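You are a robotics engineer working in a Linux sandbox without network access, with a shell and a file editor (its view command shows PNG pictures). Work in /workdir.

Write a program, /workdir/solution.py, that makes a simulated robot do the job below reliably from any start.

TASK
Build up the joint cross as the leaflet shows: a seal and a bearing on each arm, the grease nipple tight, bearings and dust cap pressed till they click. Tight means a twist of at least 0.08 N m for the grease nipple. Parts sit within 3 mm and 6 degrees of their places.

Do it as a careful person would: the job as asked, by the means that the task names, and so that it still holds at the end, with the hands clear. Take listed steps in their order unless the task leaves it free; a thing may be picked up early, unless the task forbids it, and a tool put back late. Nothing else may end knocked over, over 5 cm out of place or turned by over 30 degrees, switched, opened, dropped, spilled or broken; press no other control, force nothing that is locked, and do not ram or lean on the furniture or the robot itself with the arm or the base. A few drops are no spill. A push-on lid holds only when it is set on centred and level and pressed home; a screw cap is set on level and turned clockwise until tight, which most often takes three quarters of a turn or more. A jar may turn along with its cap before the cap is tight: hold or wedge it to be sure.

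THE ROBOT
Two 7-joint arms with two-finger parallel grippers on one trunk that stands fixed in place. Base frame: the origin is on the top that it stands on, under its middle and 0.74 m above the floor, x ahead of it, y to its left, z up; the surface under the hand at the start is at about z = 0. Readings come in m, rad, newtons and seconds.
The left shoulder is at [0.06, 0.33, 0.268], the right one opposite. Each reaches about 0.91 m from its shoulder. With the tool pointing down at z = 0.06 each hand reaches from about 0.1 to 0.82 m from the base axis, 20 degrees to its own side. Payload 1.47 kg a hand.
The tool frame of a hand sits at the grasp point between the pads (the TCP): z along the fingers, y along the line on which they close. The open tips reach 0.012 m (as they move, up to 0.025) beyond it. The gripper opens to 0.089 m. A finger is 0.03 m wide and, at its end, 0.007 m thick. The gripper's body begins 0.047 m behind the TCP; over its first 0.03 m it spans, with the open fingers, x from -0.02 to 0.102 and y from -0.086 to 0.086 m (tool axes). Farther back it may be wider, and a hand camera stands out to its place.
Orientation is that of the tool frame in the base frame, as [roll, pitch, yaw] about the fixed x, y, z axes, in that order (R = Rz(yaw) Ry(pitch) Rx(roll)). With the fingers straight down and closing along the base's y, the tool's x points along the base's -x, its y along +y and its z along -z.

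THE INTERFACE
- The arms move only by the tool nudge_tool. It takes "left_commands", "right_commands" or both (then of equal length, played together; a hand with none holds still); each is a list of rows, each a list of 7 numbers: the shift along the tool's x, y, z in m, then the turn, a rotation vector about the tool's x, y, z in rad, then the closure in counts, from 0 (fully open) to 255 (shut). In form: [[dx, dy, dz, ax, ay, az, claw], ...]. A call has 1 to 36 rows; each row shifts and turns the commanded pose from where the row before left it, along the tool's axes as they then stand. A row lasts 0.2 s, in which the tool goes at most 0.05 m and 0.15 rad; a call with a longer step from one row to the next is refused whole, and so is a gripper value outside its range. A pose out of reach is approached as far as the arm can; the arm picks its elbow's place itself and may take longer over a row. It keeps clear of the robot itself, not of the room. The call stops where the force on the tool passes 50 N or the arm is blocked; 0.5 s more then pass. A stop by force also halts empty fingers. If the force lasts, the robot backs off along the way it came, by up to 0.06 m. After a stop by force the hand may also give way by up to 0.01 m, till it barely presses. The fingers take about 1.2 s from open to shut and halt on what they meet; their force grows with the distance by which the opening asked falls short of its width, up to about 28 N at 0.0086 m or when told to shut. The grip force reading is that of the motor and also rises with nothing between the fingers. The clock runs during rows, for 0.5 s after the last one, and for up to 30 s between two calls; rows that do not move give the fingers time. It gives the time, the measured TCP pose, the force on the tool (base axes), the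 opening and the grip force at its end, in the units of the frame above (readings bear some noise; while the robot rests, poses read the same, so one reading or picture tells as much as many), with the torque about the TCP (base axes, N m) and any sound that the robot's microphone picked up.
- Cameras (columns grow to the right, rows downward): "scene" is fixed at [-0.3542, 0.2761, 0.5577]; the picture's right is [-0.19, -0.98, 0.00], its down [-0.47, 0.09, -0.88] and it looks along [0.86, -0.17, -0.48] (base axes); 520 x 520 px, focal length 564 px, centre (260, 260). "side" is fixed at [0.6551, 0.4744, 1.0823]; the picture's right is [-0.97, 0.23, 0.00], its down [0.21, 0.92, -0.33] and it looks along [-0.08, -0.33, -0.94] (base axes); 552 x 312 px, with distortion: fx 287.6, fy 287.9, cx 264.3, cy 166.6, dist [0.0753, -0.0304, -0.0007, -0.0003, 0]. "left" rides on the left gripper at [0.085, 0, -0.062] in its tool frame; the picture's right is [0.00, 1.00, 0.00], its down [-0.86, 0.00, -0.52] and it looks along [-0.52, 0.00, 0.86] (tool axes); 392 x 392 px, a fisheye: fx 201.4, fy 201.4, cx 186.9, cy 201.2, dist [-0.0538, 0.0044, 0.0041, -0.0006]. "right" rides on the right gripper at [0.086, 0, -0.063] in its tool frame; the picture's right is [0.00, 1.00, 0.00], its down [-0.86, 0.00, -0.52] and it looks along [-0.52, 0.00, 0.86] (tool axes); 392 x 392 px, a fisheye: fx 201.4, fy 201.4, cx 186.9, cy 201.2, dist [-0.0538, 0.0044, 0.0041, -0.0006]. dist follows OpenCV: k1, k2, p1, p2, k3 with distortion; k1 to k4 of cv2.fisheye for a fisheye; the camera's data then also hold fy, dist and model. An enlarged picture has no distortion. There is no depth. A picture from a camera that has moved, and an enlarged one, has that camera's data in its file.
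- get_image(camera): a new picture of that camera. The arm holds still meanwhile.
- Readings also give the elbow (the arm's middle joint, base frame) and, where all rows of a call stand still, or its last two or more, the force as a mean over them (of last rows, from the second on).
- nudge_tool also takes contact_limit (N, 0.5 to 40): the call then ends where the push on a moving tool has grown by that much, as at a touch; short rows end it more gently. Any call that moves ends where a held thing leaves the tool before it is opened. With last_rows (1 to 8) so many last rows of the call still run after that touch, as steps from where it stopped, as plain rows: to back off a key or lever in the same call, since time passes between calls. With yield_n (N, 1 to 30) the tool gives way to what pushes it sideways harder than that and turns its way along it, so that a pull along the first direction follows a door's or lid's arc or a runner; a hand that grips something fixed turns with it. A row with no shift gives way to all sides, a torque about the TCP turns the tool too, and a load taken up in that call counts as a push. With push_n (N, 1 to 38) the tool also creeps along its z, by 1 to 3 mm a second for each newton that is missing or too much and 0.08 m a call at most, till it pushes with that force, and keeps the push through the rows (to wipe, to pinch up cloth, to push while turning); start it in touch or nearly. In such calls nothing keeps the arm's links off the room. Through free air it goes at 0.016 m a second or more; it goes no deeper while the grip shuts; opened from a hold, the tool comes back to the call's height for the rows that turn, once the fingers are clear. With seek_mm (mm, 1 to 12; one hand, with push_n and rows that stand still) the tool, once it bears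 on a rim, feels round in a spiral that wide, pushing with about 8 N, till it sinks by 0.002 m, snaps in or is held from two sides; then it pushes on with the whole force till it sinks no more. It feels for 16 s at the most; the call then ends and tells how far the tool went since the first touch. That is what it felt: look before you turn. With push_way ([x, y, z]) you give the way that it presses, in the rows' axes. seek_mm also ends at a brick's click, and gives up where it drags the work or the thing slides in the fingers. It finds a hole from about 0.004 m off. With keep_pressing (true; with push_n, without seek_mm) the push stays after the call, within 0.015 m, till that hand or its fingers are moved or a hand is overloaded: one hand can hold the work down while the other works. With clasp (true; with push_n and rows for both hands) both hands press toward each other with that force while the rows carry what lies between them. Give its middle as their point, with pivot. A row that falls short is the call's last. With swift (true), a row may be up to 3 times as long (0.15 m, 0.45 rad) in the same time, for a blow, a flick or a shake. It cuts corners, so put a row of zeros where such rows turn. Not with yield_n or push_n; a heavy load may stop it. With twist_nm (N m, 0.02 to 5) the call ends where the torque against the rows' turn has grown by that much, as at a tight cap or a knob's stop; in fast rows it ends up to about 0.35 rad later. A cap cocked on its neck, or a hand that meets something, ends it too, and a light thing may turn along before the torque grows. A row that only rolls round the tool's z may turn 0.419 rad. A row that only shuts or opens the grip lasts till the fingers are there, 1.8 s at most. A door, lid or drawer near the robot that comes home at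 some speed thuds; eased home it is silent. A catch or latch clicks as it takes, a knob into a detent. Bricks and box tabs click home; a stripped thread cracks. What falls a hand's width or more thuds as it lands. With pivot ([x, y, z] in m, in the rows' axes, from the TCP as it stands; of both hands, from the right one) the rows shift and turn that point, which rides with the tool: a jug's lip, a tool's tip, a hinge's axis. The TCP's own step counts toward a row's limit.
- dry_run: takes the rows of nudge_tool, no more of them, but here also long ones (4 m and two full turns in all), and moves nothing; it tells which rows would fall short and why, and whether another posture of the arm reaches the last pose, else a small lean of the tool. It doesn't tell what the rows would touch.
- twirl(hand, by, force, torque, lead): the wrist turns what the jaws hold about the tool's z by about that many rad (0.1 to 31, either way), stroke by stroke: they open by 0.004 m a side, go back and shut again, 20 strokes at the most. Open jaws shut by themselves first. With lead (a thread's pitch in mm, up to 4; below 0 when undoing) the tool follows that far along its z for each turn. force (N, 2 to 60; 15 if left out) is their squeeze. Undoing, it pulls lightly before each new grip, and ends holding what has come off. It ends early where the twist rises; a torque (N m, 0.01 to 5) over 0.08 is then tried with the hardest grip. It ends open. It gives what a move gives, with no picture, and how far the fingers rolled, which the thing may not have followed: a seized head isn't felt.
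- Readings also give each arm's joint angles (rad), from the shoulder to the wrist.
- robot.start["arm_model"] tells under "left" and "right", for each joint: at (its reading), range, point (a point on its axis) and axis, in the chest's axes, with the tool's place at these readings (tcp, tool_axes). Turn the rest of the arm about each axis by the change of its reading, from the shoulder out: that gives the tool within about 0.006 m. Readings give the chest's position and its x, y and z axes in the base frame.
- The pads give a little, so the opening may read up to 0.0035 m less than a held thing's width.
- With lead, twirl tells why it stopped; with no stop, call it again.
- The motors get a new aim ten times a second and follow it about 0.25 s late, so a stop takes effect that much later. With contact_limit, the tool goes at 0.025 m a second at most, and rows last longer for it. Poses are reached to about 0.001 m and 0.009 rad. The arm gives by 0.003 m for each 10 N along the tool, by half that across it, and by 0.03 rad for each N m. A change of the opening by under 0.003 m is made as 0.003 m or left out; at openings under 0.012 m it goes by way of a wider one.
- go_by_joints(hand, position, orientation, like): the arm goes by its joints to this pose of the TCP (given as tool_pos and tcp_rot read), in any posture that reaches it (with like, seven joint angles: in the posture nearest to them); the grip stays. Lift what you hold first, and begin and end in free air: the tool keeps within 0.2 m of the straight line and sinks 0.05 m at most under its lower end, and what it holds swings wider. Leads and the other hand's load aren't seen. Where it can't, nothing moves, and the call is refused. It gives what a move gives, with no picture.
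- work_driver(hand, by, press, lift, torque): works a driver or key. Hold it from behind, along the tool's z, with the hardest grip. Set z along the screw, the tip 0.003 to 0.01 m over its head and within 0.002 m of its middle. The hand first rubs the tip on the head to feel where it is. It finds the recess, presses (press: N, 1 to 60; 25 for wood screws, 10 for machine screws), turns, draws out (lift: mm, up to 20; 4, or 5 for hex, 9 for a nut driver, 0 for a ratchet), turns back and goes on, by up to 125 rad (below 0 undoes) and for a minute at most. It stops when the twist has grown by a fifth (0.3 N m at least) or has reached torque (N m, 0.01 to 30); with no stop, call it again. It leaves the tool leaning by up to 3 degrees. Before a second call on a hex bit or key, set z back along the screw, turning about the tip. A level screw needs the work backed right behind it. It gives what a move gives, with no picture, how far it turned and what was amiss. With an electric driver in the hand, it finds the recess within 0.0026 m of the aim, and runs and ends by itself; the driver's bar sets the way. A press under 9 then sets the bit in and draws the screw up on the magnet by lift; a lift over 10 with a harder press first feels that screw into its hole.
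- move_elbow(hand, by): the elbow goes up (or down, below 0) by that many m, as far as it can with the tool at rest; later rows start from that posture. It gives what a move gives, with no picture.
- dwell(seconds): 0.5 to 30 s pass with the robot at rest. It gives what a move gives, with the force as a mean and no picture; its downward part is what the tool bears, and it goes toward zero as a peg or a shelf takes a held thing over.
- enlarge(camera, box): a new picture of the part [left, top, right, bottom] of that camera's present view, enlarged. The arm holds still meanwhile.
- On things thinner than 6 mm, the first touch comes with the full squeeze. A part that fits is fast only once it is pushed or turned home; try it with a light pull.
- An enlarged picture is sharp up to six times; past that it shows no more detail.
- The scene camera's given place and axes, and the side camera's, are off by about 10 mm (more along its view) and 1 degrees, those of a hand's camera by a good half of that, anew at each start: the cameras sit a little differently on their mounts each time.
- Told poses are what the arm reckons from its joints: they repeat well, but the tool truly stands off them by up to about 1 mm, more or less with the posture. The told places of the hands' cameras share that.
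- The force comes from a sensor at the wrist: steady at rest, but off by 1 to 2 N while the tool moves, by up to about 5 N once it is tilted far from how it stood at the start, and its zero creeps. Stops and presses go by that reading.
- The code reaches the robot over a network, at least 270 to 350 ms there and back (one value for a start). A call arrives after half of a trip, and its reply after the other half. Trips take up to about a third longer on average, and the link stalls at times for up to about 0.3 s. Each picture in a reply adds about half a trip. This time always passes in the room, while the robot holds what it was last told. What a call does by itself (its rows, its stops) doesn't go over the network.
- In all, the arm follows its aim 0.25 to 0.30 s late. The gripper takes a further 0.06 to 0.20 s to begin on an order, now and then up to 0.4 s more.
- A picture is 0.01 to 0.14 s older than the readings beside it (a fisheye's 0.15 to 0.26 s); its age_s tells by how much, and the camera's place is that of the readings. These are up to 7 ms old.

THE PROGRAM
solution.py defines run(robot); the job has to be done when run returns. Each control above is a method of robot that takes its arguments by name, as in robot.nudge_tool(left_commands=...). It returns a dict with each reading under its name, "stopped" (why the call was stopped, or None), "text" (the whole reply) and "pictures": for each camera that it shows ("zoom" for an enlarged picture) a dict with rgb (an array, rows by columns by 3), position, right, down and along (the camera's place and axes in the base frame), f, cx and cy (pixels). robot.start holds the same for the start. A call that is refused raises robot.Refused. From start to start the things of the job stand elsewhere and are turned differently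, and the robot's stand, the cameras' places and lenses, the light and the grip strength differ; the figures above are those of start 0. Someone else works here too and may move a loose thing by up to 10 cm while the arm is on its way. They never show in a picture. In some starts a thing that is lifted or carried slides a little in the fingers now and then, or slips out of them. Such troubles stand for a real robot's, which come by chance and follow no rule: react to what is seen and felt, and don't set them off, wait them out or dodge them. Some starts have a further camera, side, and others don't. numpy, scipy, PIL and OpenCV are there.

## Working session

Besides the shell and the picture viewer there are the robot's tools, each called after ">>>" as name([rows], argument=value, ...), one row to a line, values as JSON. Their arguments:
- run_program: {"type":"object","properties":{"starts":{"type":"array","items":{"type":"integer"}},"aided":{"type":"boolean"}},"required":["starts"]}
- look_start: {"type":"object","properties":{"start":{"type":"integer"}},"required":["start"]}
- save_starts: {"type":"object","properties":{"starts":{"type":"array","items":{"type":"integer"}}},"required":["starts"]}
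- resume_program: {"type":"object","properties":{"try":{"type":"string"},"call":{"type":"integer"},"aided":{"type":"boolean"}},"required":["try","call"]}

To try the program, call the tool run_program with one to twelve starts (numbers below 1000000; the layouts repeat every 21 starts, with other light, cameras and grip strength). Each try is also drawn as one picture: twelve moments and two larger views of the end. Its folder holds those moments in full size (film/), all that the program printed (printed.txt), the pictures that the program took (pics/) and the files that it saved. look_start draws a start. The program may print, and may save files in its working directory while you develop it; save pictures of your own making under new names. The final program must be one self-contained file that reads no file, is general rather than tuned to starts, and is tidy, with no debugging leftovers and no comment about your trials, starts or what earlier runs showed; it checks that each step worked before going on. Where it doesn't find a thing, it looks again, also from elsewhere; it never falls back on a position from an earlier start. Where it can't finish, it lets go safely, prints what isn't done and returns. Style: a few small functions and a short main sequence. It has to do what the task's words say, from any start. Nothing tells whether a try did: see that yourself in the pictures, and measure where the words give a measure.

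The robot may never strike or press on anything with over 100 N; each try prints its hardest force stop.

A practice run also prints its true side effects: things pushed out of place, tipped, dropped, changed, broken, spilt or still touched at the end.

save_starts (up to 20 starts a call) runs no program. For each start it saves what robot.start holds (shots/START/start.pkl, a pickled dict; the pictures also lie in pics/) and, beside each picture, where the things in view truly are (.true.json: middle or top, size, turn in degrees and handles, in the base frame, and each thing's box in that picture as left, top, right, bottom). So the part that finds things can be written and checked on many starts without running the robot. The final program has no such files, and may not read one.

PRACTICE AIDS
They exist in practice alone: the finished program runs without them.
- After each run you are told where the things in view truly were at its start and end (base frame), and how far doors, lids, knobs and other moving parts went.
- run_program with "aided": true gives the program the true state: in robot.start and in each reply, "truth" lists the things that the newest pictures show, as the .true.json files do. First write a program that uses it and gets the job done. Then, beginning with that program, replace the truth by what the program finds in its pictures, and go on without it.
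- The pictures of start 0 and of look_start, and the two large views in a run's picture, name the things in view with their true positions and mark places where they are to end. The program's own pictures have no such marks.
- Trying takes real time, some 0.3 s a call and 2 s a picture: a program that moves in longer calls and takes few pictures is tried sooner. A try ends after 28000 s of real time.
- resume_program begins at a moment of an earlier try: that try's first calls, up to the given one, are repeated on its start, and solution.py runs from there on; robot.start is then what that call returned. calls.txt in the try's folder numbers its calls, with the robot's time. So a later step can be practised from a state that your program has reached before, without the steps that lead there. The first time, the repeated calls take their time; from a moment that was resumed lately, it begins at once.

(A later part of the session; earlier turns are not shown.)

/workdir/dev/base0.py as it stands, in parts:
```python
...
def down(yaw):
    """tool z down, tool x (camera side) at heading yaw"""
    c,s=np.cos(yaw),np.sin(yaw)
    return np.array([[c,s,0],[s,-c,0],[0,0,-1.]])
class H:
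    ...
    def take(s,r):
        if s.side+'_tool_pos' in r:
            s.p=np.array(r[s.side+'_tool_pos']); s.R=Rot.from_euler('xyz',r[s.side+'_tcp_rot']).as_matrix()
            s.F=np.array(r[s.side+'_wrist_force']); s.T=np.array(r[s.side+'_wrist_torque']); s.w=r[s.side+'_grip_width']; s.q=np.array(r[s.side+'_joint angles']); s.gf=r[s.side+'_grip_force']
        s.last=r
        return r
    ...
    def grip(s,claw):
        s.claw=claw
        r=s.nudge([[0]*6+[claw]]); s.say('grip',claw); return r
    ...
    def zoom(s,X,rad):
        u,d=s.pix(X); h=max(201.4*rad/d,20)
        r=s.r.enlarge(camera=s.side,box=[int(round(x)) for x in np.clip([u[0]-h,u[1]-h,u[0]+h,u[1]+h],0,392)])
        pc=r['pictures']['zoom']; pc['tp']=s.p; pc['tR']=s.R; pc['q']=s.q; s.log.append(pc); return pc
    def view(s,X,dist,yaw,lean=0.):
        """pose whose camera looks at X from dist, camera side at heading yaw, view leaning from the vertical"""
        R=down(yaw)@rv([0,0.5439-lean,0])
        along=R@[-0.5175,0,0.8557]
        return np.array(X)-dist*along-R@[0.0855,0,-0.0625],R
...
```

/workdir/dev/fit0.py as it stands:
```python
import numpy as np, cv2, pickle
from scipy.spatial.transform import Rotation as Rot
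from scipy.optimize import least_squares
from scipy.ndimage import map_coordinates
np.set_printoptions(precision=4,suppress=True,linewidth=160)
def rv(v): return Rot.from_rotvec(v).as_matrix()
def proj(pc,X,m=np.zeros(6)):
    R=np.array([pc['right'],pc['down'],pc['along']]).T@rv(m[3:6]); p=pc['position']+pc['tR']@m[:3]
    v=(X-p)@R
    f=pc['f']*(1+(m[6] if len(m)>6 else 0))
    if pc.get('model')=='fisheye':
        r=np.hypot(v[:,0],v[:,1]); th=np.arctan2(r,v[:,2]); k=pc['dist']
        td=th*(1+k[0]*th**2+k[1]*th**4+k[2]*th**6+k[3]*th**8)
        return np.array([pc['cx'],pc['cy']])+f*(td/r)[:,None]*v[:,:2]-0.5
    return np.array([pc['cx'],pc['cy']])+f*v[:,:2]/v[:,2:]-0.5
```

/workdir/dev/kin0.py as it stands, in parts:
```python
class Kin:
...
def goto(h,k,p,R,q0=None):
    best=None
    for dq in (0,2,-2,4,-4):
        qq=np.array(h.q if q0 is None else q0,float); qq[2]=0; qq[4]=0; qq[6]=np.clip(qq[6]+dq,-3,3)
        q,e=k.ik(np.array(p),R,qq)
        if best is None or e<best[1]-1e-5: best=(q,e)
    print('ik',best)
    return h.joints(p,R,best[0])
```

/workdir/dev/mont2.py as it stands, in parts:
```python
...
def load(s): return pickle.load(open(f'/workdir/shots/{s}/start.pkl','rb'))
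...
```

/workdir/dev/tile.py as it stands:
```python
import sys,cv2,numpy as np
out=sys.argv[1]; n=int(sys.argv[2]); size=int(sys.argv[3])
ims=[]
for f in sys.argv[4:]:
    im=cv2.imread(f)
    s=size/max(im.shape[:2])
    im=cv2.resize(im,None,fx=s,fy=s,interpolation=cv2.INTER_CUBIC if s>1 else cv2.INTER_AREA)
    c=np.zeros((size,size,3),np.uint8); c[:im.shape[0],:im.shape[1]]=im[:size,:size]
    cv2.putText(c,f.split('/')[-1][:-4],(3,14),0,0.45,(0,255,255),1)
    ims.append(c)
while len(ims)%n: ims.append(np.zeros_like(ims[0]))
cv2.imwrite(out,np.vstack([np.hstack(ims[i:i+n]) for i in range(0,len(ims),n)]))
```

```bash
cd /workdir; d=$(ls -d runs/* | tail -1); echo $d; cut -c1-230 $d/printed.txt | head -90
```

```text
runs/004_start0
ik (array([ 0.7911, -0.196 , -0.0001,  2.346 ,  0.0034,  0.9942, -2.3526]), np.float64(5.464355835702057e-09))
[1.5] joints [ 0.0005 -0.0002  0.0007] [ 0.784 -0.195  0.009  2.347  0.003  0.993 -2.351] | p [0.3396 0.0462 0.1952] F [-0.1  0.   0.2] T [-0.01 -0.02  0.  ] w 0.0887 gf 0.1   
t: 1.5
left_tool_pos: [0.3396, 0.0462, 0.1952]
left_tcp_rot: [3.14, -0.004, 3.141]
left_wrist_force: [-0.1, 0.0, 0.2]
left_wrist_torque: [-0.01, -0.02, 0.0]
left_grip_width: 0.0887
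left_grip_force: 0.1
left_joint angles: [0.784, -0.195, 0.009, 2.347, 0.003, 0.993, -2.351]
left_elbow: [0.0558, 0.334, 0.566]
right_tool_pos: [0.3645, -0.1439, 0.3791]
right_tcp_rot: [3.141, 0.0, -3.142]
right_wrist_force: [0.0, -0.1, 0.0]
right_wrist_torque: [0.02, 0.01, 0.0]
right_grip_width: 0.0887
right_grip_force: 0.1
right_joint angles: [0.679, -0.396, -0.099, 1.993, -0.038, 1.541, -2.553]
right_elbow: [0.0131, -0.3751, 0.5587]
chest position: [0.0001, 0.0, 0.2679]
chest axes: [[1.0, 0.0, 0.0], [0.0, 1.0, 0.0], [0.0, 0.0, 1.0]]
taken
[3.3] dwell [-0.0005 -0.0001  0.0002] [ 0.0006 -0.0001  0.0005] | p [0.3406 0.0461 0.1957] F [-0.1  0.1  0.1] T [-0.02 -0.01  0.  ] w 0.0887 gf 0.0   
[4.6] dwell [-0.0005 -0.0001  0.0003] [ 0.0006 -0.0001  0.0006] | p [0.3406 0.0461 0.1956] F [0.1 0.1 0.2] T [-0.02  0.02  0.  ] w 0.0887 gf 0.0   
ik (array([ 0.5376,  0.3402, -0.0001,  1.7068,  0.2682,  1.5736, -2.6695]), np.float64(1.948482791616544e-07))
[9.0] joints [-0.0005  0.0002 -0.    ] [ 0.51   0.34   0.033  1.707  0.26   1.569 -2.662] | p [0.4093 0.0458 0.1923] F [0.1 0.4 0. ] T [-0.06  0.    0.03] w 0.0887 gf 0.1   
[10.4] dwell [-0.0002 -0.0001  0.0003] [-0.0004 -0.0004 -0.0002] | p [0.409  0.0461 0.192 ] F [-0.1  0.2 -0.1] T [-0.04  0.    0.02] w 0.0887 gf 0.2   
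[11.8] dwell [-0.0002 -0.0001  0.0003] [-0.0004 -0.0004 -0.0002] | p [0.409  0.0461 0.192 ] F [0.1 0.4 0. ] T [-0.06  0.02  0.02] w 0.0887 gf 0.0   
ik (array([ 0.6955, -0.1906,  0.0001,  2.3408, -0.0035,  0.9938,  2.268 ]), np.float64(1.9827153064144317e-09))
[20.9] joints [ 0.     -0.0002  0.0002] [ 0.653 -0.19   0.04   2.342  0.005  0.993  2.255] | p [0.368  0.0741 0.1957] F [0.1 0.1 0. ] T [-0.01  0.02  0.01] w 0.0887 gf 0.1   
[22.3] dwell [-0.0001 -0.0001  0.0002] [ 0.0005 -0.0001  0.0002] | p [0.3681 0.074  0.1957] F [0.3 0.1 0. ] T [-0.02  0.04  0.  ] w 0.0887 gf 0.1   
[23.7] dwell [-0.0001 -0.0001  0.0002] [ 0.0005 -0.0001  0.0002] | p [0.3681 0.074  0.1957] F [ 0.3 -0.1  0.3] T [0.01 0.03 0.  ] w 0.0887 gf 0.1   
ik (array([ 0.8679, -0.1215,  0.0001,  2.271 , -0.2843,  1.0307,  1.8048]), np.float64(1.0476760286521807e-09))
[28.0] joints [0.0001 0.0007 0.0002] [ 0.73  -0.122  0.136  2.272 -0.269  1.023  1.792] | p [0.3659 0.0433 0.1987] F [0.1 0.4 0.1] T [-0.06  0.02 -0.01] w 0.0887 gf 0.0   
[29.3] dwell [-0.0002  0.0004  0.0001] [ 0.0005 -0.0001  0.0001] | p [0.3662 0.0436 0.1988] F [0.3 0.4 0.2] T [-0.06  0.05 -0.01] w 0.0887 gf 0.0   
[30.6] dwell [-0.0002  0.0004  0.0001] [ 0.0005 -0.0001  0.0001] | p [0.3662 0.0436 0.1988] F [0.3 0.4 0.2] T [-0.06  0.05 -0.01] w 0.0887 gf 0.0   
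ik (array([ 0.7292, -0.6044,  0.0016,  2.8577,  0.0395,  0.5329,  3.0343]), np.float64(0.006564041062526162))
[36.2] joints [-0.0001 -0.0006  0.0002] [ 0.684 -0.606  0.051  2.859  0.099  0.532  3.009] | p [0.3183 0.0964 0.1778] F [ 0.2  0.1 -0.1] T [-0.03  0.02  0.  ] w 0.0887 gf 0.1   
[37.6] dwell [-0.0001 -0.0003  0.0001] [ 0.0007 -0.0002  0.0003] | p [0.3183 0.0961 0.1779] F [ 0.3  0.2 -0.1] T [-0.05  0.05 -0.02] w 0.0887 gf 0.1   
[39.0] dwell [-0.0001 -0.0004  0.0001] [ 0.0007 -0.0003  0.0003] | p [0.3183 0.0962 0.1779] F [ 0.1  0.1 -0.1] T [-0.03  0.02  0.  ] w 0.0887 gf 0.0   
ik (array([ 0.723 , -0.0998, -0.0005,  2.2531, -0.0355,  0.9556,  0.7424]), np.float64(8.220527016761922e-07))
[45.1] joints [0.0005 0.     0.0002] [ 0.724 -0.098 -0.002  2.25  -0.037  0.96   0.742] | p [0.3903 0.046  0.1967] F [ 0.4  0.2 -0.2] T [-0.04  0.06  0.  ] w 0.0887 gf 0.1   
[46.5] dwell [ 0.0005 -0.0001  0.0002] [ 0.0002 -0.0003  0.0003] | p [0.3903 0.0461 0.1967] F [0.3 0.3 0. ] T [-0.05  0.04  0.  ] w 0.0887 gf 0.0   
[48.0] dwell [ 0.0005 -0.0001  0.0002] [ 0.0002 -0.0003  0.0003] | p [0.3903 0.0461 0.1967] F [0.2 0.4 0. ] T [-0.07  0.04  0.  ] w 0.0887 gf 0.1   
ik (array([ 0.7539,  0.2694,  0.    ,  1.7945, -0.0081,  1.3336, -0.0288]), np.float64(3.893439354775942e-10))
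[52.7] joints [ 0.0002 -0.0002  0.0002] [ 0.712  0.271  0.045  1.794 -0.019  1.335 -0.019] | p [0.4097 0.0043 0.1843] F [ 0.4  0.4 -0.2] T [-0.07  0.06  0.02] w 0.0887 gf 0.0   
[54.1] dwell [ 0.0002 -0.0003  0.0002] [ 0.0009  0.     -0.0003] | p [0.4097 0.0044 0.1843] F [0.2 0.2 0.2] T [-0.04  0.03  0.  ] w 0.0887 gf 0.0   
[55.4] dwell [ 0.0002 -0.0003  0.0002] [ 0.0009  0.     -0.0003] | p [0.4097 0.0044 0.1843] F [ 0.2  0.1 -0.1] T [-0.02  0.03  0.01] w 0.0887 gf 0.1   
ik (array([ 0.7695, -0.1022,  0.    ,  2.255 ,  0.0386,  0.9585, -0.8232]), np.float64(4.375184245944444e-09))
[60.0] joints [ 0.0008 -0.      0.0001] [ 0.672 -0.103  0.098  2.255  0.047  0.96  -0.833] | p [0.3672 0.0232 0.1968] F [0.4 0.1 0.2] T [-0.02  0.07  0.  ] w 0.0887 gf 0.1   
[61.4] dwell [ 0.0005  0.0002 -0.    ] [-0.0001 -0.0001 -0.0002] | p [0.3675 0.023  0.1969] F [0.2 0.2 0.1] T [-0.02  0.04  0.  ] w 0.0887 gf 0.0   
[62.7] dwell [ 0.0005  0.0002 -0.    ] [-0.0001 -0.0001 -0.0002] | p [0.3675 0.023  0.1969] F [0.5 0.  0.1] T [-0.01  0.07 -0.01] w 0.0887 gf 0.0   
ik (array([ 1.2071,  0.0987,  0.0002,  2.1572, -0.5449,  1.1916, -0.8641]), np.float64(1.1616007059204872e-07))
[67.1] joints [-0.0003 -0.0003 -0.0005] [ 1.161  0.099  0.045  2.155 -0.546  1.196 -0.862] | p [ 0.3043 -0.0177  0.1623] F [0.3 0.1 0.2] T [-0.03  0.05  0.01] w 0.0887 gf 0.0   
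[68.4] dwell [-0.0002 -0.0003 -0.0004] [0.0004 0.0003 0.    ] | p [ 0.3042 -0.0177  0.1622] F [0.2 0.  0.3] T [-0.03  0.04  0.01] w 0.0887 gf 0.0   
[69.8] dwell [-0.0002 -0.0003 -0.0004] [0.0004 0.0003 0.    ] | p [ 0.3042 -0.0177  0.1622] F [0.4 0.  0.1] T [-0.01  0.06  0.02] w 0.0887 gf 0.1   
ik (array([ 0.3777, -0.4802,  0.0021,  3.1391, -0.7616, -0.4046, -2.7245]), np.float64(0.04478979056407822))
[75.6] joints [ 0.0002  0.0002 -0.0001] [ 0.023 -0.461  0.297  3.161 -0.995 -0.522 -2.496] | p [0.3058 0.1078 0.1368] F [ 0.2  0.2 -0.1] T [-0.03  0.03 -0.03] w 0.0887 gf 0.2   
[77.0] dwell [ 0.0003  0.0001 -0.0001] [ 0.0003  0.0002 -0.0003] | p [0.3057 0.1079 0.1368] F [0.3 0.4 0. ] T [-0.05  0.04 -0.04] w 0.0887 gf 0.1   
[78.4] dwell [ 0.0003  0.0001 -0.0001] [ 0.0003  0.0002 -0.0003] | p [0.3057 0.1079 0.1368] F [ 0.4  0.3 -0.1] T [-0.03  0.05 -0.05] w 0.0887 gf 0.0   
```

```bash
cd /workdir; cat >> dev/fit0.py <<'E'
def campos(pc,m): return pc['position']+pc['tR']@m[:3]
def basis(a):
    a=np.array(a,float); u=np.cross(a,[0.3,0.1,0.9] if abs(a[2])<.9 else [1,0,0]); u/=np.linalg.norm(u); return u,np.cross(a,u)
def circle(c,a,r,n=48):
    u,v=basis(a); t=np.arange(n)*2*np.pi/n
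    d=np.outer(np.cos(t),u)+np.outer(np.sin(t),v)
    return np.array(c)+r*d,np.cross(a,d)
def line(p,q,n=12):
    p,q=np.array(p,float),np.array(q,float); t=(np.arange(n)+.5)/n
    return p+np.outer(t,q-p),np.tile((q-p)/np.linalg.norm(q-p),(n,1))
def limbs(c,a,r,s0,s1,eye,n=8):
    a=np.array(a,float); d=eye-c; d=d-a*(d@a); D=np.linalg.norm(d); d/=D; e=np.cross(a,d); k=min(r/D,1)
    return [line(c+o+a*s0,c+o+a*s1,n) for o in (r*(k*d+sg*np.sqrt(1-k*k)*e) for sg in (1,-1))]
def sdf(solids,P):
    out=np.full(P.shape[:-1],1.)
    for k,c,*a in solids:
        d=P-c
        if k=='s': s=np.linalg.norm(d,axis=-1)-a[0]
        elif k=='c':
            z=d@a[0]; s=np.maximum(np.sqrt(np.maximum((d*d).sum(-1)-z*z,0))-a[1],np.maximum(a[2]-z,z-a[3]))
        elif k=='t':
            z=d@a[0]; rr=np.sqrt(np.maximum((d*d).sum(-1)-z*z,0)); s=np.maximum(np.maximum(rr-a[1],a[4]-rr),np.maximum(a[2]-z,z-a[3]))
        else: s=(np.abs(d)-a[0]).max(-1)
        out=np.minimum(out,s)
    return out
def visible(solids,P,eye,tol=0.0003):
    d=eye-P; d/=np.linalg.norm(d,axis=1)[:,None]
    t=np.r_[0.001,0.002,np.arange(0.004,0.16,0.003)]
    return (sdf(solids,P[:,None]+d[:,None]*t[:,None])>-tol).all(1)
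def search(img,u,n,k):
    s=np.arange(-k-1,k+1.01,.5); t=np.c_[-n[:,1],n[:,0]]
    prof=0
    for o in (-1.5,0,1.5):
        pts=u[:,None]+n[:,None]*s[:,None]+o*t[:,None]
        prof=prof+cv2.remap(img,pts[...,0].astype('f4'),pts[...,1].astype('f4'),cv2.INTER_LINEAR,borderMode=cv2.BORDER_REPLICATE)
    g=np.linalg.norm(prof[:,2:]-prof[:,:-2],axis=2)/3; s=s[1:-1]
    pk=(g[:,1:-1]>=g[:,2:])&(g[:,1:-1]>=g[:,:-2])
    i=np.argmax(pk*g[:,1:-1]*np.exp(-.5*(s[1:-1]/(k*.7))**2),1)+1; j=np.arange(len(u))
    a,b,c=g[j,i-1],g[j,i],g[j,i+1]
    return s[i]+.25*(a-c)/np.minimum(a-2*b+c,-1e-6),b*pk[j,i-1]
def prep(pc): 
    if 'img' not in pc: pc['img']=cv2.GaussianBlur(pc['rgb'].astype('f4'),(0,0),0.7)
    return pc['img']
def fit(views,model,x0,prior,ks=(8,5,3,2,2),mount=None,verbose=True):
    """model(x,pc)-> P,T,vis(callable),labels ; x[:7] mount"""
    x=np.array(x0,float); prior=np.array(prior,float); free=np.nonzero(prior>0)[0]
    for k in ks:
        obs=[]
        for pc in views:
            P,T,vis,lab=model(x,pc); ok=vis()
            u=proj(pc,P,x[:7]); t=proj(pc,P+T*1e-4,x[:7])-u; tl=np.linalg.norm(t,axis=1); t/=tl[:,None]+1e-12; n=np.c_[-t[:,1],t[:,0]]
            ok&=(u>4).all(1)&(u<np.array(pc['rgb'].shape[1::-1])-5).all(1)&(tl>0.25*tl.max())
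            off,g=search(prep(pc),u,n,k); ok&=g>3
            obs.append((ok,(u+n*off[:,None])[ok],n[ok],np.minimum(g[ok]/15,1),lab[ok]))
        def res(y):
            z=x.copy(); z[free]=y
            return np.concatenate([((proj(pc,model(z,pc)[0][ok],z[:7])-u)*n).sum(1)*w for pc,(ok,u,n,w,_) in zip(views,obs)]+[(y-np.array(x0)[free])/prior[free]])
        r=least_squares(res,x[free],loss='cauchy',f_scale=max(.3,k/8),x_scale=prior[free],max_nfev=8)
        x[free]=r.x
    labs=np.concatenate([o[4] for o in obs]); rr=r.fun[:len(labs)]
    if verbose: print('median |res|',np.median(abs(rr)).round(3),{str(l):(int((labs==l).sum()),float(np.median(abs(rr[labs==l])).round(2))) for l in np.unique(labs)})
    return x,obs
def draw(views,model,x,out,n=4,s=1.15):
    ims=[]
    for pc in views:
        im=cv2.resize(pc['rgb'][:,:,::-1],None,fx=s,fy=s,interpolation=cv2.INTER_CUBIC)
        P,T,vis,lab=model(x,pc)
        for u in (proj(pc,P[vis()],x[:7])+.5)*s-.5:
            if abs(u).max()<5000: cv2.circle(im,tuple(int(round(a*16)) for a in u),10,(255,0,255),-1,cv2.LINE_AA,4)
        ims.append(im)
    while len(ims)%n: ims.append(ims[0]*0)
    cv2.imwrite(out,np.vstack([np.hstack(ims[i:i+n]) for i in range(0,len(ims),n)]))
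def pack(items):
    P=np.vstack([i[1][0] for i in items]); T=np.vstack([i[1][1] for i in items]); lab=np.concatenate([[i[0]]*len(i[1][0]) for i in items]); return P,T,lab
def finger_mask(pc,P,m,w=0.0887):
    """True where P is not hidden by own fingers"""
    a=np.arcsin((w/2+0.026-0.035)/0.055); tip=0.0591+0.055*np.cos(a)-0.15+0.061
    sol=[('b',np.array([0,s*(w/2+0.012),tip-0.04]),np.array([0.018,0.014,0.042])) for s in (1,-1)]+[('b',np.array([0,0,-0.1]),np.array([0.023,0.07,0.055]))]
    eye=pc['tR'].T@(campos(pc,m)-pc['tp']); Q=(P-pc['tp'])@pc['tR']; d=Q-eye; d/=np.linalg.norm(d,axis=1)[:,None]
    return (sdf(sol,eye+d[:,None]*np.arange(0.06,0.15,0.004)[:,None])>0).all(1)
E
cat > dev/geo_cross.py <<'E'
import sys; sys.path.insert(0,'/workdir/dev')
from fit0 import *
log=pickle.load(open('runs/004_start0/log.pkl','rb'))
V=log[1::5]+log[2::5]
names='cx cy yaw dyaw zc rt st se ch rs ss Rb rh zh pa pz'.split()
def model(x,pc):
    cx,cy,yaw,dyaw,zc,rt,st,se,ch,rs,ss,Rb,rh,zh,pa,pz=x[7:]
    R=rv([0,0,yaw]); o=np.array([cx,cy,0]); eye=R.T@(campos(pc,x)-o); c=np.array([0,0,zc]); it=[]; sol=[('s',c,Rb),('b',np.array([0,0,0.]),np.array([pa-.001,pa-.001,pz]))]
    for k in range(4):
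        t=np.pi/4+dyaw+k*np.pi/2; a=np.array([np.cos(t),np.sin(t),0])
        sol+=[('c',c,a,rt,0,se-st),('c',c,a,rt-ch,0,se),('c',c,a,rs,0,ss-0.001)]
        it+=[('trun',l) for l in limbs(c,a,rt,ss+0.002,se-st-0.001,eye)]+[('sh',l) for l in limbs(c,a,rs,0.032,ss-0.002,eye,4)]
        it+=[('end',circle(c+a*se,a,rt-ch)),('root',circle(c+a*ss,a,rt))]
        b=rv([0,0,k*np.pi/2])
        if (b.T@eye)[0]<pa: it+=[('plate',line(b@[pa,-.06,pz],b@[pa,.06,pz]))]
        else: it+=[('plate',line(b@[pa,-.06,pz],b@[pa,.06,pz])[:1]*0 or line(b@[pa,-.06,0.001],b@[pa,.06,0.001]))]
    it+=[('hole',circle([0,0,zh],[0,0,1],rh,24))]
    P,T,lab=pack(it); W=P@R.T+o
    return W,T@R.T,lambda:(visible(sol,P,eye)|(lab=='hole'))&finger_mask(pc,W,x),lab
x0=[0.0067,-0.0048,-0.0063,-0.0039,0.0136,-0.0003,0]+[0.3682,0.0459,-0.0035,0,0.075,0.02,0.002,0.078,0.002,0.026,0.048,0.04,0.0045,0.114,0.07,0.012]
pr=[.01]*3+[.02]*3+[0.0]+[.01,.01,.1,.02,.01,.003,0,.005,.001,.003,.005,0,.002,.005,.003,.003]
if __name__=='__main__':
    x,obs=fit(V[:10],model,x0,pr,ks=(12,8,5,3))
    x,obs=fit(V,model,x,pr,ks=(4,3,2,2))
    print(x[:7],dict(zip(names,x[7:].round(5).tolist())))
    np.save('/tmp/x.npy',x)
    draw([V[i] for i in (0,1,4,8,9,11,14,19)],model,x,'dev/t.png')
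E
time python3 dev/geo_cross.py
```

```text
median |res| 0.27 {'end': (948, 0.26), 'hole': (232, 0.2), 'plate': (309, 0.24), 'root': (413, 0.38), 'sh': (261, 0.34), 'trun': (530, 0.25)}
median |res| 0.294 {'end': (1094, 0.24), 'hole': (464, 0.34), 'plate': (391, 0.27), 'root': (677, 0.29), 'sh': (507, 0.4), 'trun': (803, 0.28)}
[ 0.0111 -0.0052 -0.0156  0.0033  0.0154 -0.0014  0.    ] {'cx': 0.36884, 'cy': 0.0463, 'yaw': -0.00136, 'dyaw': 0.00087, 'zc': 0.07813, 'rt': 0.02101, 'st': 0.002, 'se': 0.07665, 'ch': 0.00212, 'rs': 0.0271, 'ss': 0.04681, 'Rb': 0.04, 'rh': 0.00521, 'zh': 0.11266, 'pa': 0.07608, 'pz': 0.00926}
real	0m34.748s
user	0m37.628s
sys	0m0.272s
```

View /workdir/dev/t.png

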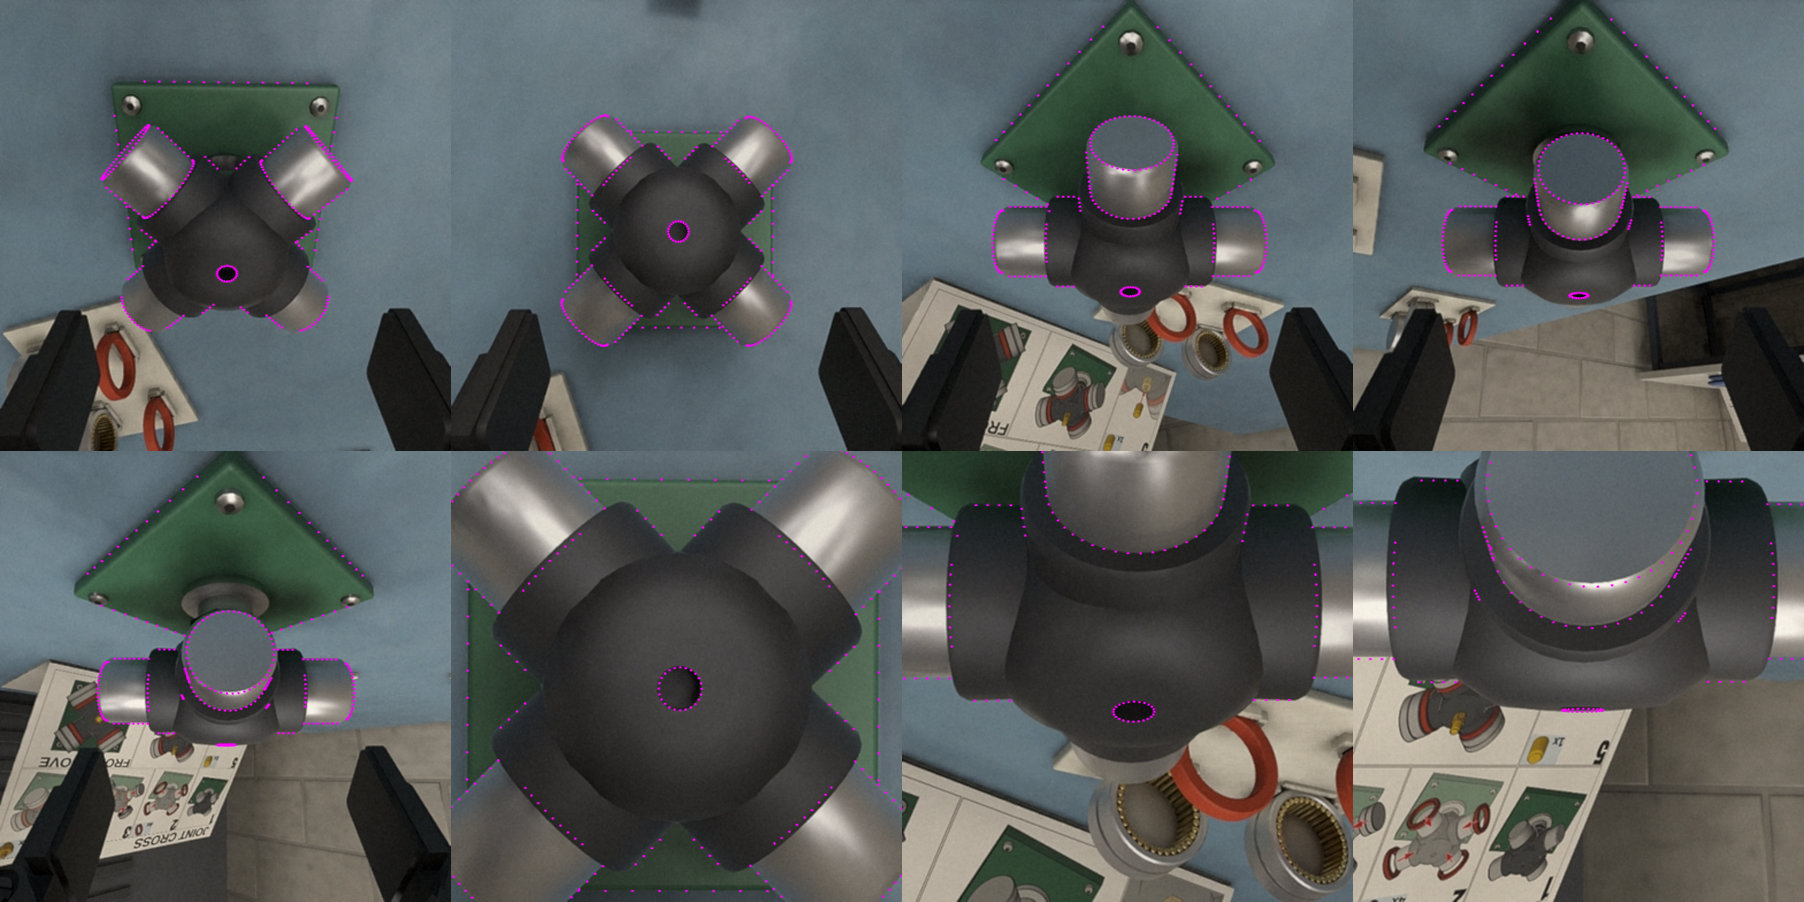

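```bash
cd /workdir; cat > dev/e3.py <<'E'
def run(robot):
    L=H(robot,'left'); K=Kin(robot.start,'left'); L.say=lambda *a:None
    C=np.array([0.368,0.046,0.07])
    def snap(tag,X,rad):
        pc=L.zoom(X,rad); pc['tag']=tag; pc['w']=L.w
    def go(X,d,yaw,lean,off=(0,0,0)):
        p,R=L.view(X,d,yaw,lean); goto(L,K,p+off,R); L.take(robot.dwell(seconds=0.5))
    for yaw,lean,d,off in ((np.pi,0.54,0.4,(0,0.05,0)),(np.pi,0.3,0.3,(0,0.12,0)),(np.pi,0.3,0.17,(0,0.0,0)),(np.pi*1.25,0.54,0.17,(0,0.0,0)),(np.pi*1.5,0.54,0.18,(0.08,0.0,0)),(np.pi*1.75,0.3,0.18,(0.0,0.08,0)),(0,0.3,0.33,(0.0,0.0,0))):
        go(C,d,yaw,lean,off); snap('cross',C,0.1)
    goto(L,K,[0.45,0.22,0.2],down(np.pi)); L.take(robot.dwell(seconds=0.5))
    for claw in (0,85,170,225,255):
        L.grip(claw); L.take(robot.dwell(seconds=0.5)); print(claw,L.w,L.gf); snap('finger',L.p,0.075 if claw<100 else 0.045)
    L.grip(0)
    B=np.array([0.555,-0.122,0.038]); S=np.array([0.532,-0.051,0.037])
    for X,yaw,lean,d in ((S,np.radians(108),0.54,0.2),(B,np.radians(108),0.8,0.19),(B,np.radians(198),0.1,0.2),(B,np.radians(198),0.7,0.2),(B,np.radians(250),0.6,0.2)):
        go(X,d,yaw,lean); snap('bearing',B,0.045); snap('seal',S,0.045); snap('cradle',[0.592,-0.073,0.01],0.12)
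    pickle.dump(L.log,open('log.pkl','wb'))
E
cat dev/base0.py dev/kin0.py dev/e3.py > solution.py; sed -i "s/    print('ik',best)//" dev/kin0.py solution.py
```

```text
(no output)
```

>>> run_program(starts=[0])

```text
start 0: the program crashed; ended at 68 s after 50 calls; force stops 0; side effects: none; picture: runs/005_start0/film.png
truly, at the start (base frame, m): red seal middle [0.627, -0.019, 0.037], turned -162.0 degrees; red seal middle [0.532, -0.051, 0.037], turned -162.0 degrees; red seal middle [0.879, 0.231, 0.037], turned -171.0 degrees; red seal middle [0.78, 0.216, 0.037], turned -171.0 degrees; needle bearing middle [0.65, -0.091, 0.038], turned -162.0 degrees; needle bearing middle [0.555, -0.122, 0.038], turned -162.0 degrees; needle bearing middle [0.891, 0.157, 0.038], turned -171.0 degrees; needle bearing middle [0.792, 0.142, 0.038], turned -171.0 degrees; grease nipple middle [0.139, 0.018, 0.009], turned 79.0 degrees; yellow dust cap middle [0.116, 0.051, 0.034], turned -95.0 degrees; leaflet middle [0.553, -0.318, 0.133], turned 179.0 degrees; nipple holder middle [0.14, 0.049, 0.017], turned 175.0 degrees; bearing cradle middle [0.592, -0.073, 0.008], turned -162.0 degrees
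truly, at the end (base frame, m): red seal middle [0.627, -0.019, 0.037], turned -162.0 degrees; red seal middle [0.532, -0.051, 0.037], turned -162.0 degrees; red seal middle [0.879, 0.231, 0.037], turned -171.0 degrees; red seal middle [0.78, 0.216, 0.037], turned -171.0 degrees; needle bearing middle [0.65, -0.091, 0.038], turned -162.0 degrees; needle bearing middle [0.555, -0.122, 0.038], turned -162.0 degrees; needle bearing middle [0.891, 0.157, 0.038], turned -171.0 degrees; needle bearing middle [0.792, 0.142, 0.038], turned -171.0 degrees; grease nipple middle [0.139, 0.018, 0.009], turned 79.0 degrees; yellow dust cap middle [0.116, 0.051, 0.034], turned -95.0 degrees; bearing cradle middle [0.592, -0.073, 0.008], turned -162.0 degrees; leaflet middle [0.553, -0.318, 0.133], turned 179.0 degrees; bearing cradle middle [0.836, 0.184, 0.008], turned -171.0 degrees; nipple holder middle [0.14, 0.049, 0.017], turned 175.0 degrees
0 0.0887 0.1
85 0.0589 0.0
170 0.0299 0.0
225 0.0099 0.1
255 0.0 22.2
Traceback (most recent call last):
  File "solution.py", line 116, in run
    go(X,d,yaw,lean); snap('bearing',B,0.045); snap('seal',S,0.045); snap('cradle',[0.592,-0.073,0.01],0.12)
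    ~~^^^^^^^^^^^^^^
  File "solution.py", line 107, in go
    p,R=L.view(X,d,yaw,lean); goto(L,K,p+off,R); L.take(robot.dwell(seconds=0.5))
                              ~~~~^^^^^^^^^^^^^
  File "solution.py", line 100, in goto
    return h.joints(p,R,best[0])
           ~~~~~~~~^^^^^^^^^^^^^
  File "solution.py", line 45, in joints
    r=s.take(s.r.go_by_joints(hand=s.side,position=[float(x) for x in p],orientation=[float(x) for x in Rot.from_matrix(R).as_euler('xyz')],**kw))
             ~~~~~~~~~~~~~~~~^^^^^^^^^^^^^^^^^^^^^^^^^^^^^^^^^^^^^^^^^^^^^^^^^^^^^^^^^^^^^^^^^^^^^^^^^^^^^^^^^^^^^^^^^^^^^^^^^^^^^^^^^^^^^^^^^^^^
Refused: it found no way there; nothing moved
```

```bash
cd /workdir; d=$(ls -d runs/* | tail -1); z=($d/pics/*zoom*.png); python3 dev/tile.py dev/t.png 4 450 ${z[7]} ${z[8]} ${z[10]} ${z[11]} ${z[13]} ${z[15]} ${z[18]} ${z[19]} ${z[20]} ${z[21]} ${z[24]} ${z[26]}
```

```text
(no output)
```

View /workdir/dev/t.png

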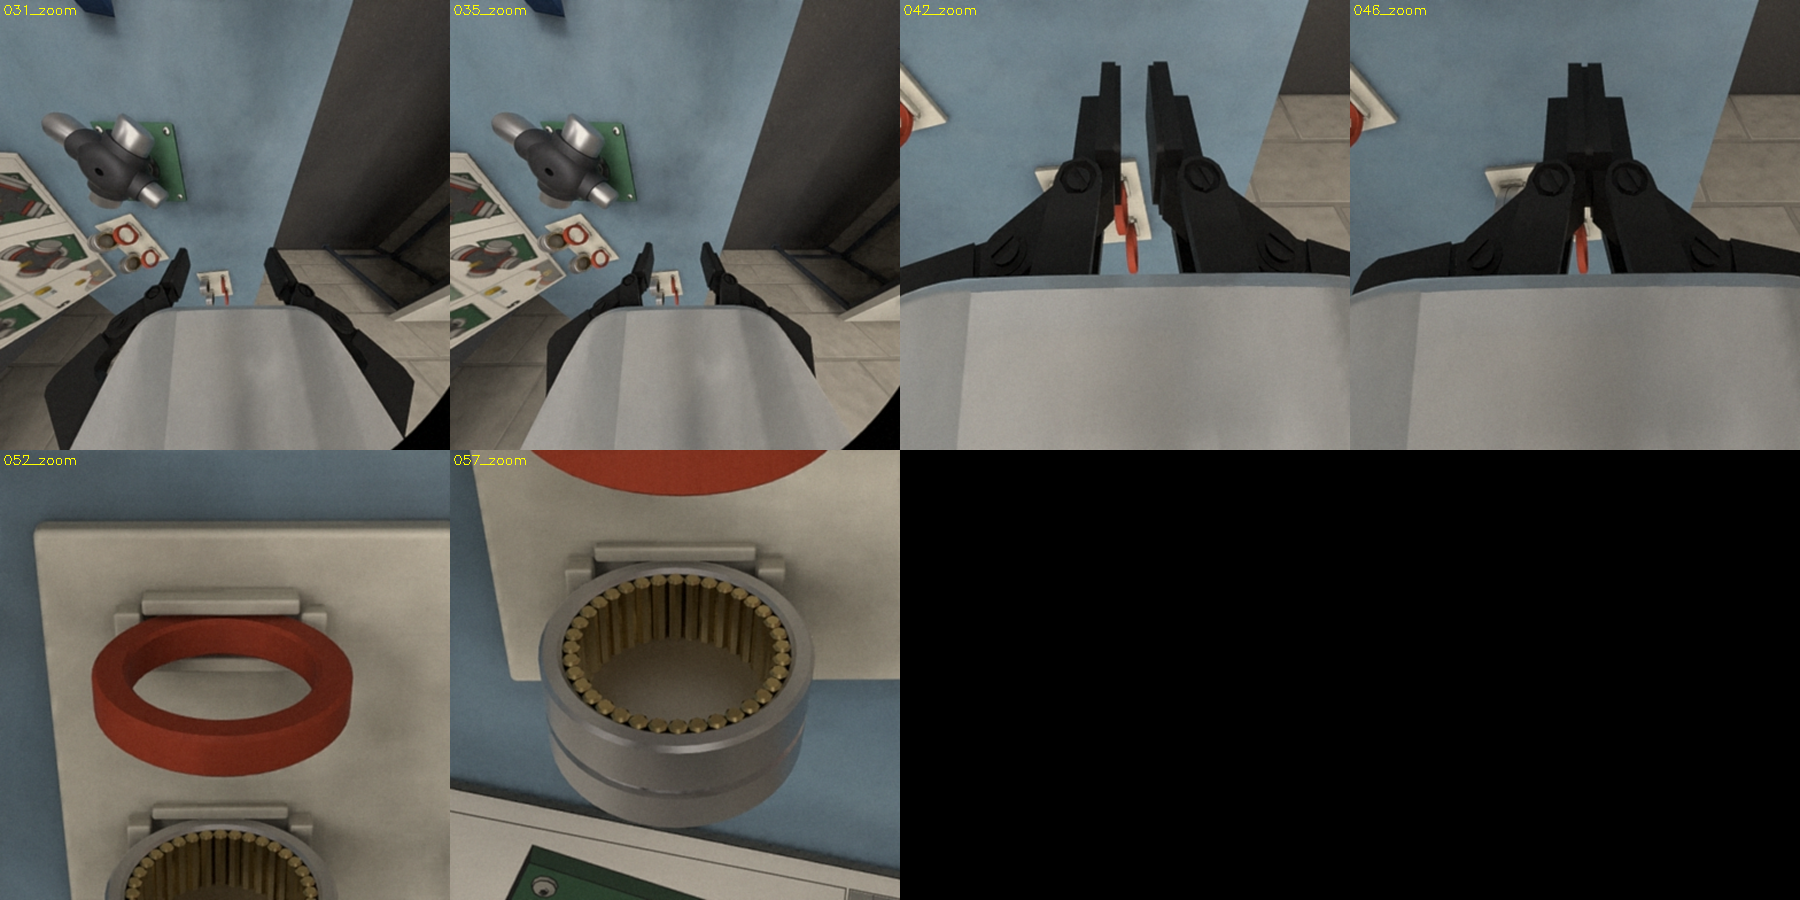

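```bash
cd /workdir; python3 - <<'E'
s=open('dev/e3.py').read()
s=s.replace("p,R=L.view(X,d,yaw,lean); goto(L,K,p+off,R); L.take(robot.dwell(seconds=0.5))","""p,R=L.view(X,d,yaw,lean)
        try: goto(L,K,p+off,R)
        except robot.Refused as e: print(e)
        L.take(robot.dwell(seconds=0.5))""")
s=s.replace("snap('finger',L.p,0.075 if claw<100 else 0.045)","""pc=robot.enlarge(camera='left',box=[90,170,285,330] if claw<50 else [120,215,255,330] if claw<100 else [145,235,230,320])['pictures']['zoom']; pc.update(tp=L.p,tR=L.R,w=L.w,tag='finger'); L.log.append(pc)""")
s=s.replace("B=np.array([0.555,-0.122,0.038]); S=np.array([0.532,-0.051,0.037])","B=np.array([0.555,-0.122,0.038]); S=np.array([0.532,-0.051,0.037]); print(L.last['text'])")
s=s.replace("((S,np.radians(108),0.54,0.2),(B,np.radians(108),0.8,0.19),(B,np.radians(198),0.1,0.2),(B,np.radians(198),0.7,0.2),(B,np.radians(250),0.6,0.2))","((S,np.radians(108),0.54,0.2),(B,np.radians(108),0.8,0.19),(S,np.radians(198),0.7,0.17),(S,np.radians(150),0.7,0.17),(S,np.radians(60),0.6,0.17))")
open('dev/e3.py','w').write(s)
E
cat dev/base0.py dev/kin0.py dev/e3.py > solution.py
```

```text
(no output)
```

>>> run_program(starts=[0])

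```text
start 0: the program ran to its end; ended at 90 s after 64 calls; force stops 0; side effects: none; picture: runs/006_start0/film.png
truly, at the start (base frame, m): red seal middle [0.627, -0.019, 0.037], turned -162.0 degrees; red seal middle [0.532, -0.051, 0.037], turned -162.0 degrees; red seal middle [0.879, 0.231, 0.037], turned -171.0 degrees; red seal middle [0.78, 0.216, 0.037], turned -171.0 degrees; needle bearing middle [0.65, -0.091, 0.038], turned -162.0 degrees; needle bearing middle [0.555, -0.122, 0.038], turned -162.0 degrees; needle bearing middle [0.891, 0.157, 0.038], turned -171.0 degrees; needle bearing middle [0.792, 0.142, 0.038], turned -171.0 degrees; grease nipple middle [0.139, 0.018, 0.009], turned 79.0 degrees; yellow dust cap middle [0.116, 0.051, 0.034], turned -95.0 degrees; leaflet middle [0.553, -0.318, 0.133], turned 179.0 degrees; nipple holder middle [0.14, 0.049, 0.017], turned 175.0 degrees; bearing cradle middle [0.592, -0.073, 0.008], turned -162.0 degrees
truly, at the end (base frame, m): red seal middle [0.627, -0.019, 0.037], turned -162.0 degrees; red seal middle [0.532, -0.051, 0.037], turned -162.0 degrees; red seal middle [0.879, 0.231, 0.037], turned -171.0 degrees; red seal middle [0.78, 0.216, 0.037], turned -171.0 degrees; needle bearing middle [0.65, -0.091, 0.038], turned -162.0 degrees; needle bearing middle [0.555, -0.122, 0.038], turned -162.0 degrees; needle bearing middle [0.891, 0.157, 0.038], turned -171.0 degrees; needle bearing middle [0.792, 0.142, 0.038], turned -171.0 degrees; grease nipple middle [0.139, 0.018, 0.009], turned 79.0 degrees; yellow dust cap middle [0.116, 0.051, 0.034], turned -95.0 degrees; bearing cradle middle [0.592, -0.073, 0.008], turned -162.0 degrees; leaflet middle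 [0.553, -0.318, 0.133], turned 179.0 degrees; bearing cradle middle [0.836, 0.184, 0.008], turned -171.0 degrees; nipple holder middle [0.14, 0.049, 0.017], turned 175.0 degrees
0 0.0887 0.0
85 0.0589 0.1
170 0.0299 0.0
225 0.0107 0.1
255 0.0 22.0
t: 52.1
left_tool_pos: [0.4501, 0.2198, 0.1996]
left_tcp_rot: [3.14, 0.002, 3.138]
left_wrist_force: [0.2, 0.3, -0.1]
left_mean force: [0.1, 0.2, -0.14]
left_wrist_torque: [-0.05, 0.02, 0.0]
left_grip_width: 0.0887
left_grip_force: 0.1
left_joint angles: [0.3, -0.182, -0.023, 2.321, -0.009, 1.0, -2.862]
left_elbow: [0.0591, 0.3308, 0.5659]
right_tool_pos: [0.3644, -0.1436, 0.3792]
right_tcp_rot: [3.141, 0.0, -3.142]
right_wrist_force: [0.1, 0.0, 0.1]
right_mean force: [-0.02, -0.05, -0.05]
right_wrist_torque: [0.01, 0.01, 0.01]
right_grip_width: 0.0887
right_grip_force: 0.0
right_joint angles: [0.679, -0.396, -0.099, 1.993, -0.038, 1.541, -2.552]
right_elbow: [0.0131, -0.3751, 0.5587]
left joints allow a turn about the tool's z of: [0.175, -6.283]
chest position: [0.0001, 0.0, 0.2679]
chest axes: [[1.0, 0.0, 0.0], [0.0, 1.0, 0.0], [0.0, 0.0, 1.0]]
```

```bash
cd /workdir; d=$(ls -d runs/* | tail -1); cat > dev/geo2.py <<'E'
import sys; sys.path.insert(0,'/workdir/dev')
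from geo_cross import *
log2=pickle.load(open('runs/006_start0/log.pkl','rb'))
V2=V[:10]+[p for p in log2 if p['tag']=='cross']
x=np.load('/tmp/x.npy')
for ff in (0,0.02):
    pr[6]=ff
    x,obs=fit(V2,model,x,pr,ks=(8,5,3,2,2))
    print(x[:7],dict(zip(names,x[7:].round(5).tolist())))
    np.save(f'/tmp/x{ff}.npy',x)
# tool pose based mount
pc=V2[0]; Rc=np.array([pc['right'],pc['down'],pc['along']]).T
Rm=pc['tR'].T@Rc; pm=pc['tR'].T@(pc['position']-pc['tp'])
print([ (p['tR'].T@(p['position']-p['tp'])).round(4).tolist() for p in V2])
for p in V2:
    p['position']=p['tp']+p['tR']@pm; p['right'],p['down'],p['along']=(p['tR']@Rm).T
x,obs=fit(V2,model,x,pr,ks=(5,3,2,2))
print(x[:7],dict(zip(names,x[7:].round(5).tolist())))
E
python3 dev/geo2.py
```

```text
median |res| 0.255 {'end': (1543, 0.21), 'hole': (400, 0.23), 'plate': (500, 0.33), 'root': (680, 0.35), 'sh': (459, 0.31), 'trun': (917, 0.23)}
[ 0.0086 -0.0042 -0.0122  0.005   0.0116  0.0014  0.    ] {'cx': 0.3688, 'cy': 0.04628, 'yaw': -0.00524, 'dyaw': 0.00052, 'zc': 0.07805, 'rt': 0.02063, 'st': 0.002, 'se': 0.07529, 'ch': 0.00219, 'rs': 0.02652, 'ss': 0.04601, 'Rb': 0.04, 'rh': 0.005, 'zh': 0.11204, 'pa': 0.07476, 'pz': 0.01042}
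median |res| 0.259 {'end': (1545, 0.21), 'hole': (400, 0.23), 'plate': (500, 0.33), 'root': (681, 0.36), 'sh': (458, 0.31), 'trun': (920, 0.24)}
[ 0.0083 -0.0044 -0.0117  0.0048  0.0122  0.0014 -0.004 ] {'cx': 0.36882, 'cy': 0.04627, 'yaw': -0.00503, 'dyaw': 0.00041, 'zc': 0.0781, 'rt': 0.02065, 'st': 0.002, 'se': 0.07535, 'ch': 0.00217, 'rs': 0.02654, 'ss': 0.04605, 'Rb': 0.04, 'rh': 0.00501, 'zh': 0.11209, 'pa': 0.07488, 'pz': 0.01048}
[[0.0855, 0.001, -0.0622], [0.0857, 0.0009, -0.0623], [0.0864, -0.0001, -0.0621], [0.0859, -0.0005, -0.0623], [0.0858, 0.0006, -0.0625], [0.0855, -0.0013, -0.0625], [0.0848, -0.0006, -0.0622], [0.0846, -0.0001, -0.0625], [0.085, 0.0009, -0.0619], [0.0855, 0.0008, -0.0628], [0.0857, 0.0014, -0.0623], [0.0853, 0.0012, -0.0621], [0.0855, 0.0009, -0.0622], [0.0849, 0.0006, -0.0621], [0.0848, -0.0001, -0.062], [0.0848, -0.0005, -0.0624], [0.0853, -0.0011, -0.0625]]
median |res| 0.274 {'end': (1532, 0.23), 'hole': (400, 0.25), 'plate': (500, 0.27), 'root': (694, 0.46), 'sh': (456, 0.3), 'trun': (918, 0.26)}
[ 0.0081 -0.006  -0.012   0.0058  0.0141  0.     -0.0033] {'cx': 0.36892, 'cy': 0.04513, 'yaw': -0.0014, 'dyaw': -5e-05, 'zc': 0.07859, 'rt': 0.02064, 'st': 0.002, 'se': 0.07523, 'ch': 0.00222, 'rs': 0.0265, 'ss': 0.04605, 'Rb': 0.04, 'rh': 0.00498, 'zh': 0.1125, 'pa': 0.07486, 'pz': 0.01068}
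```

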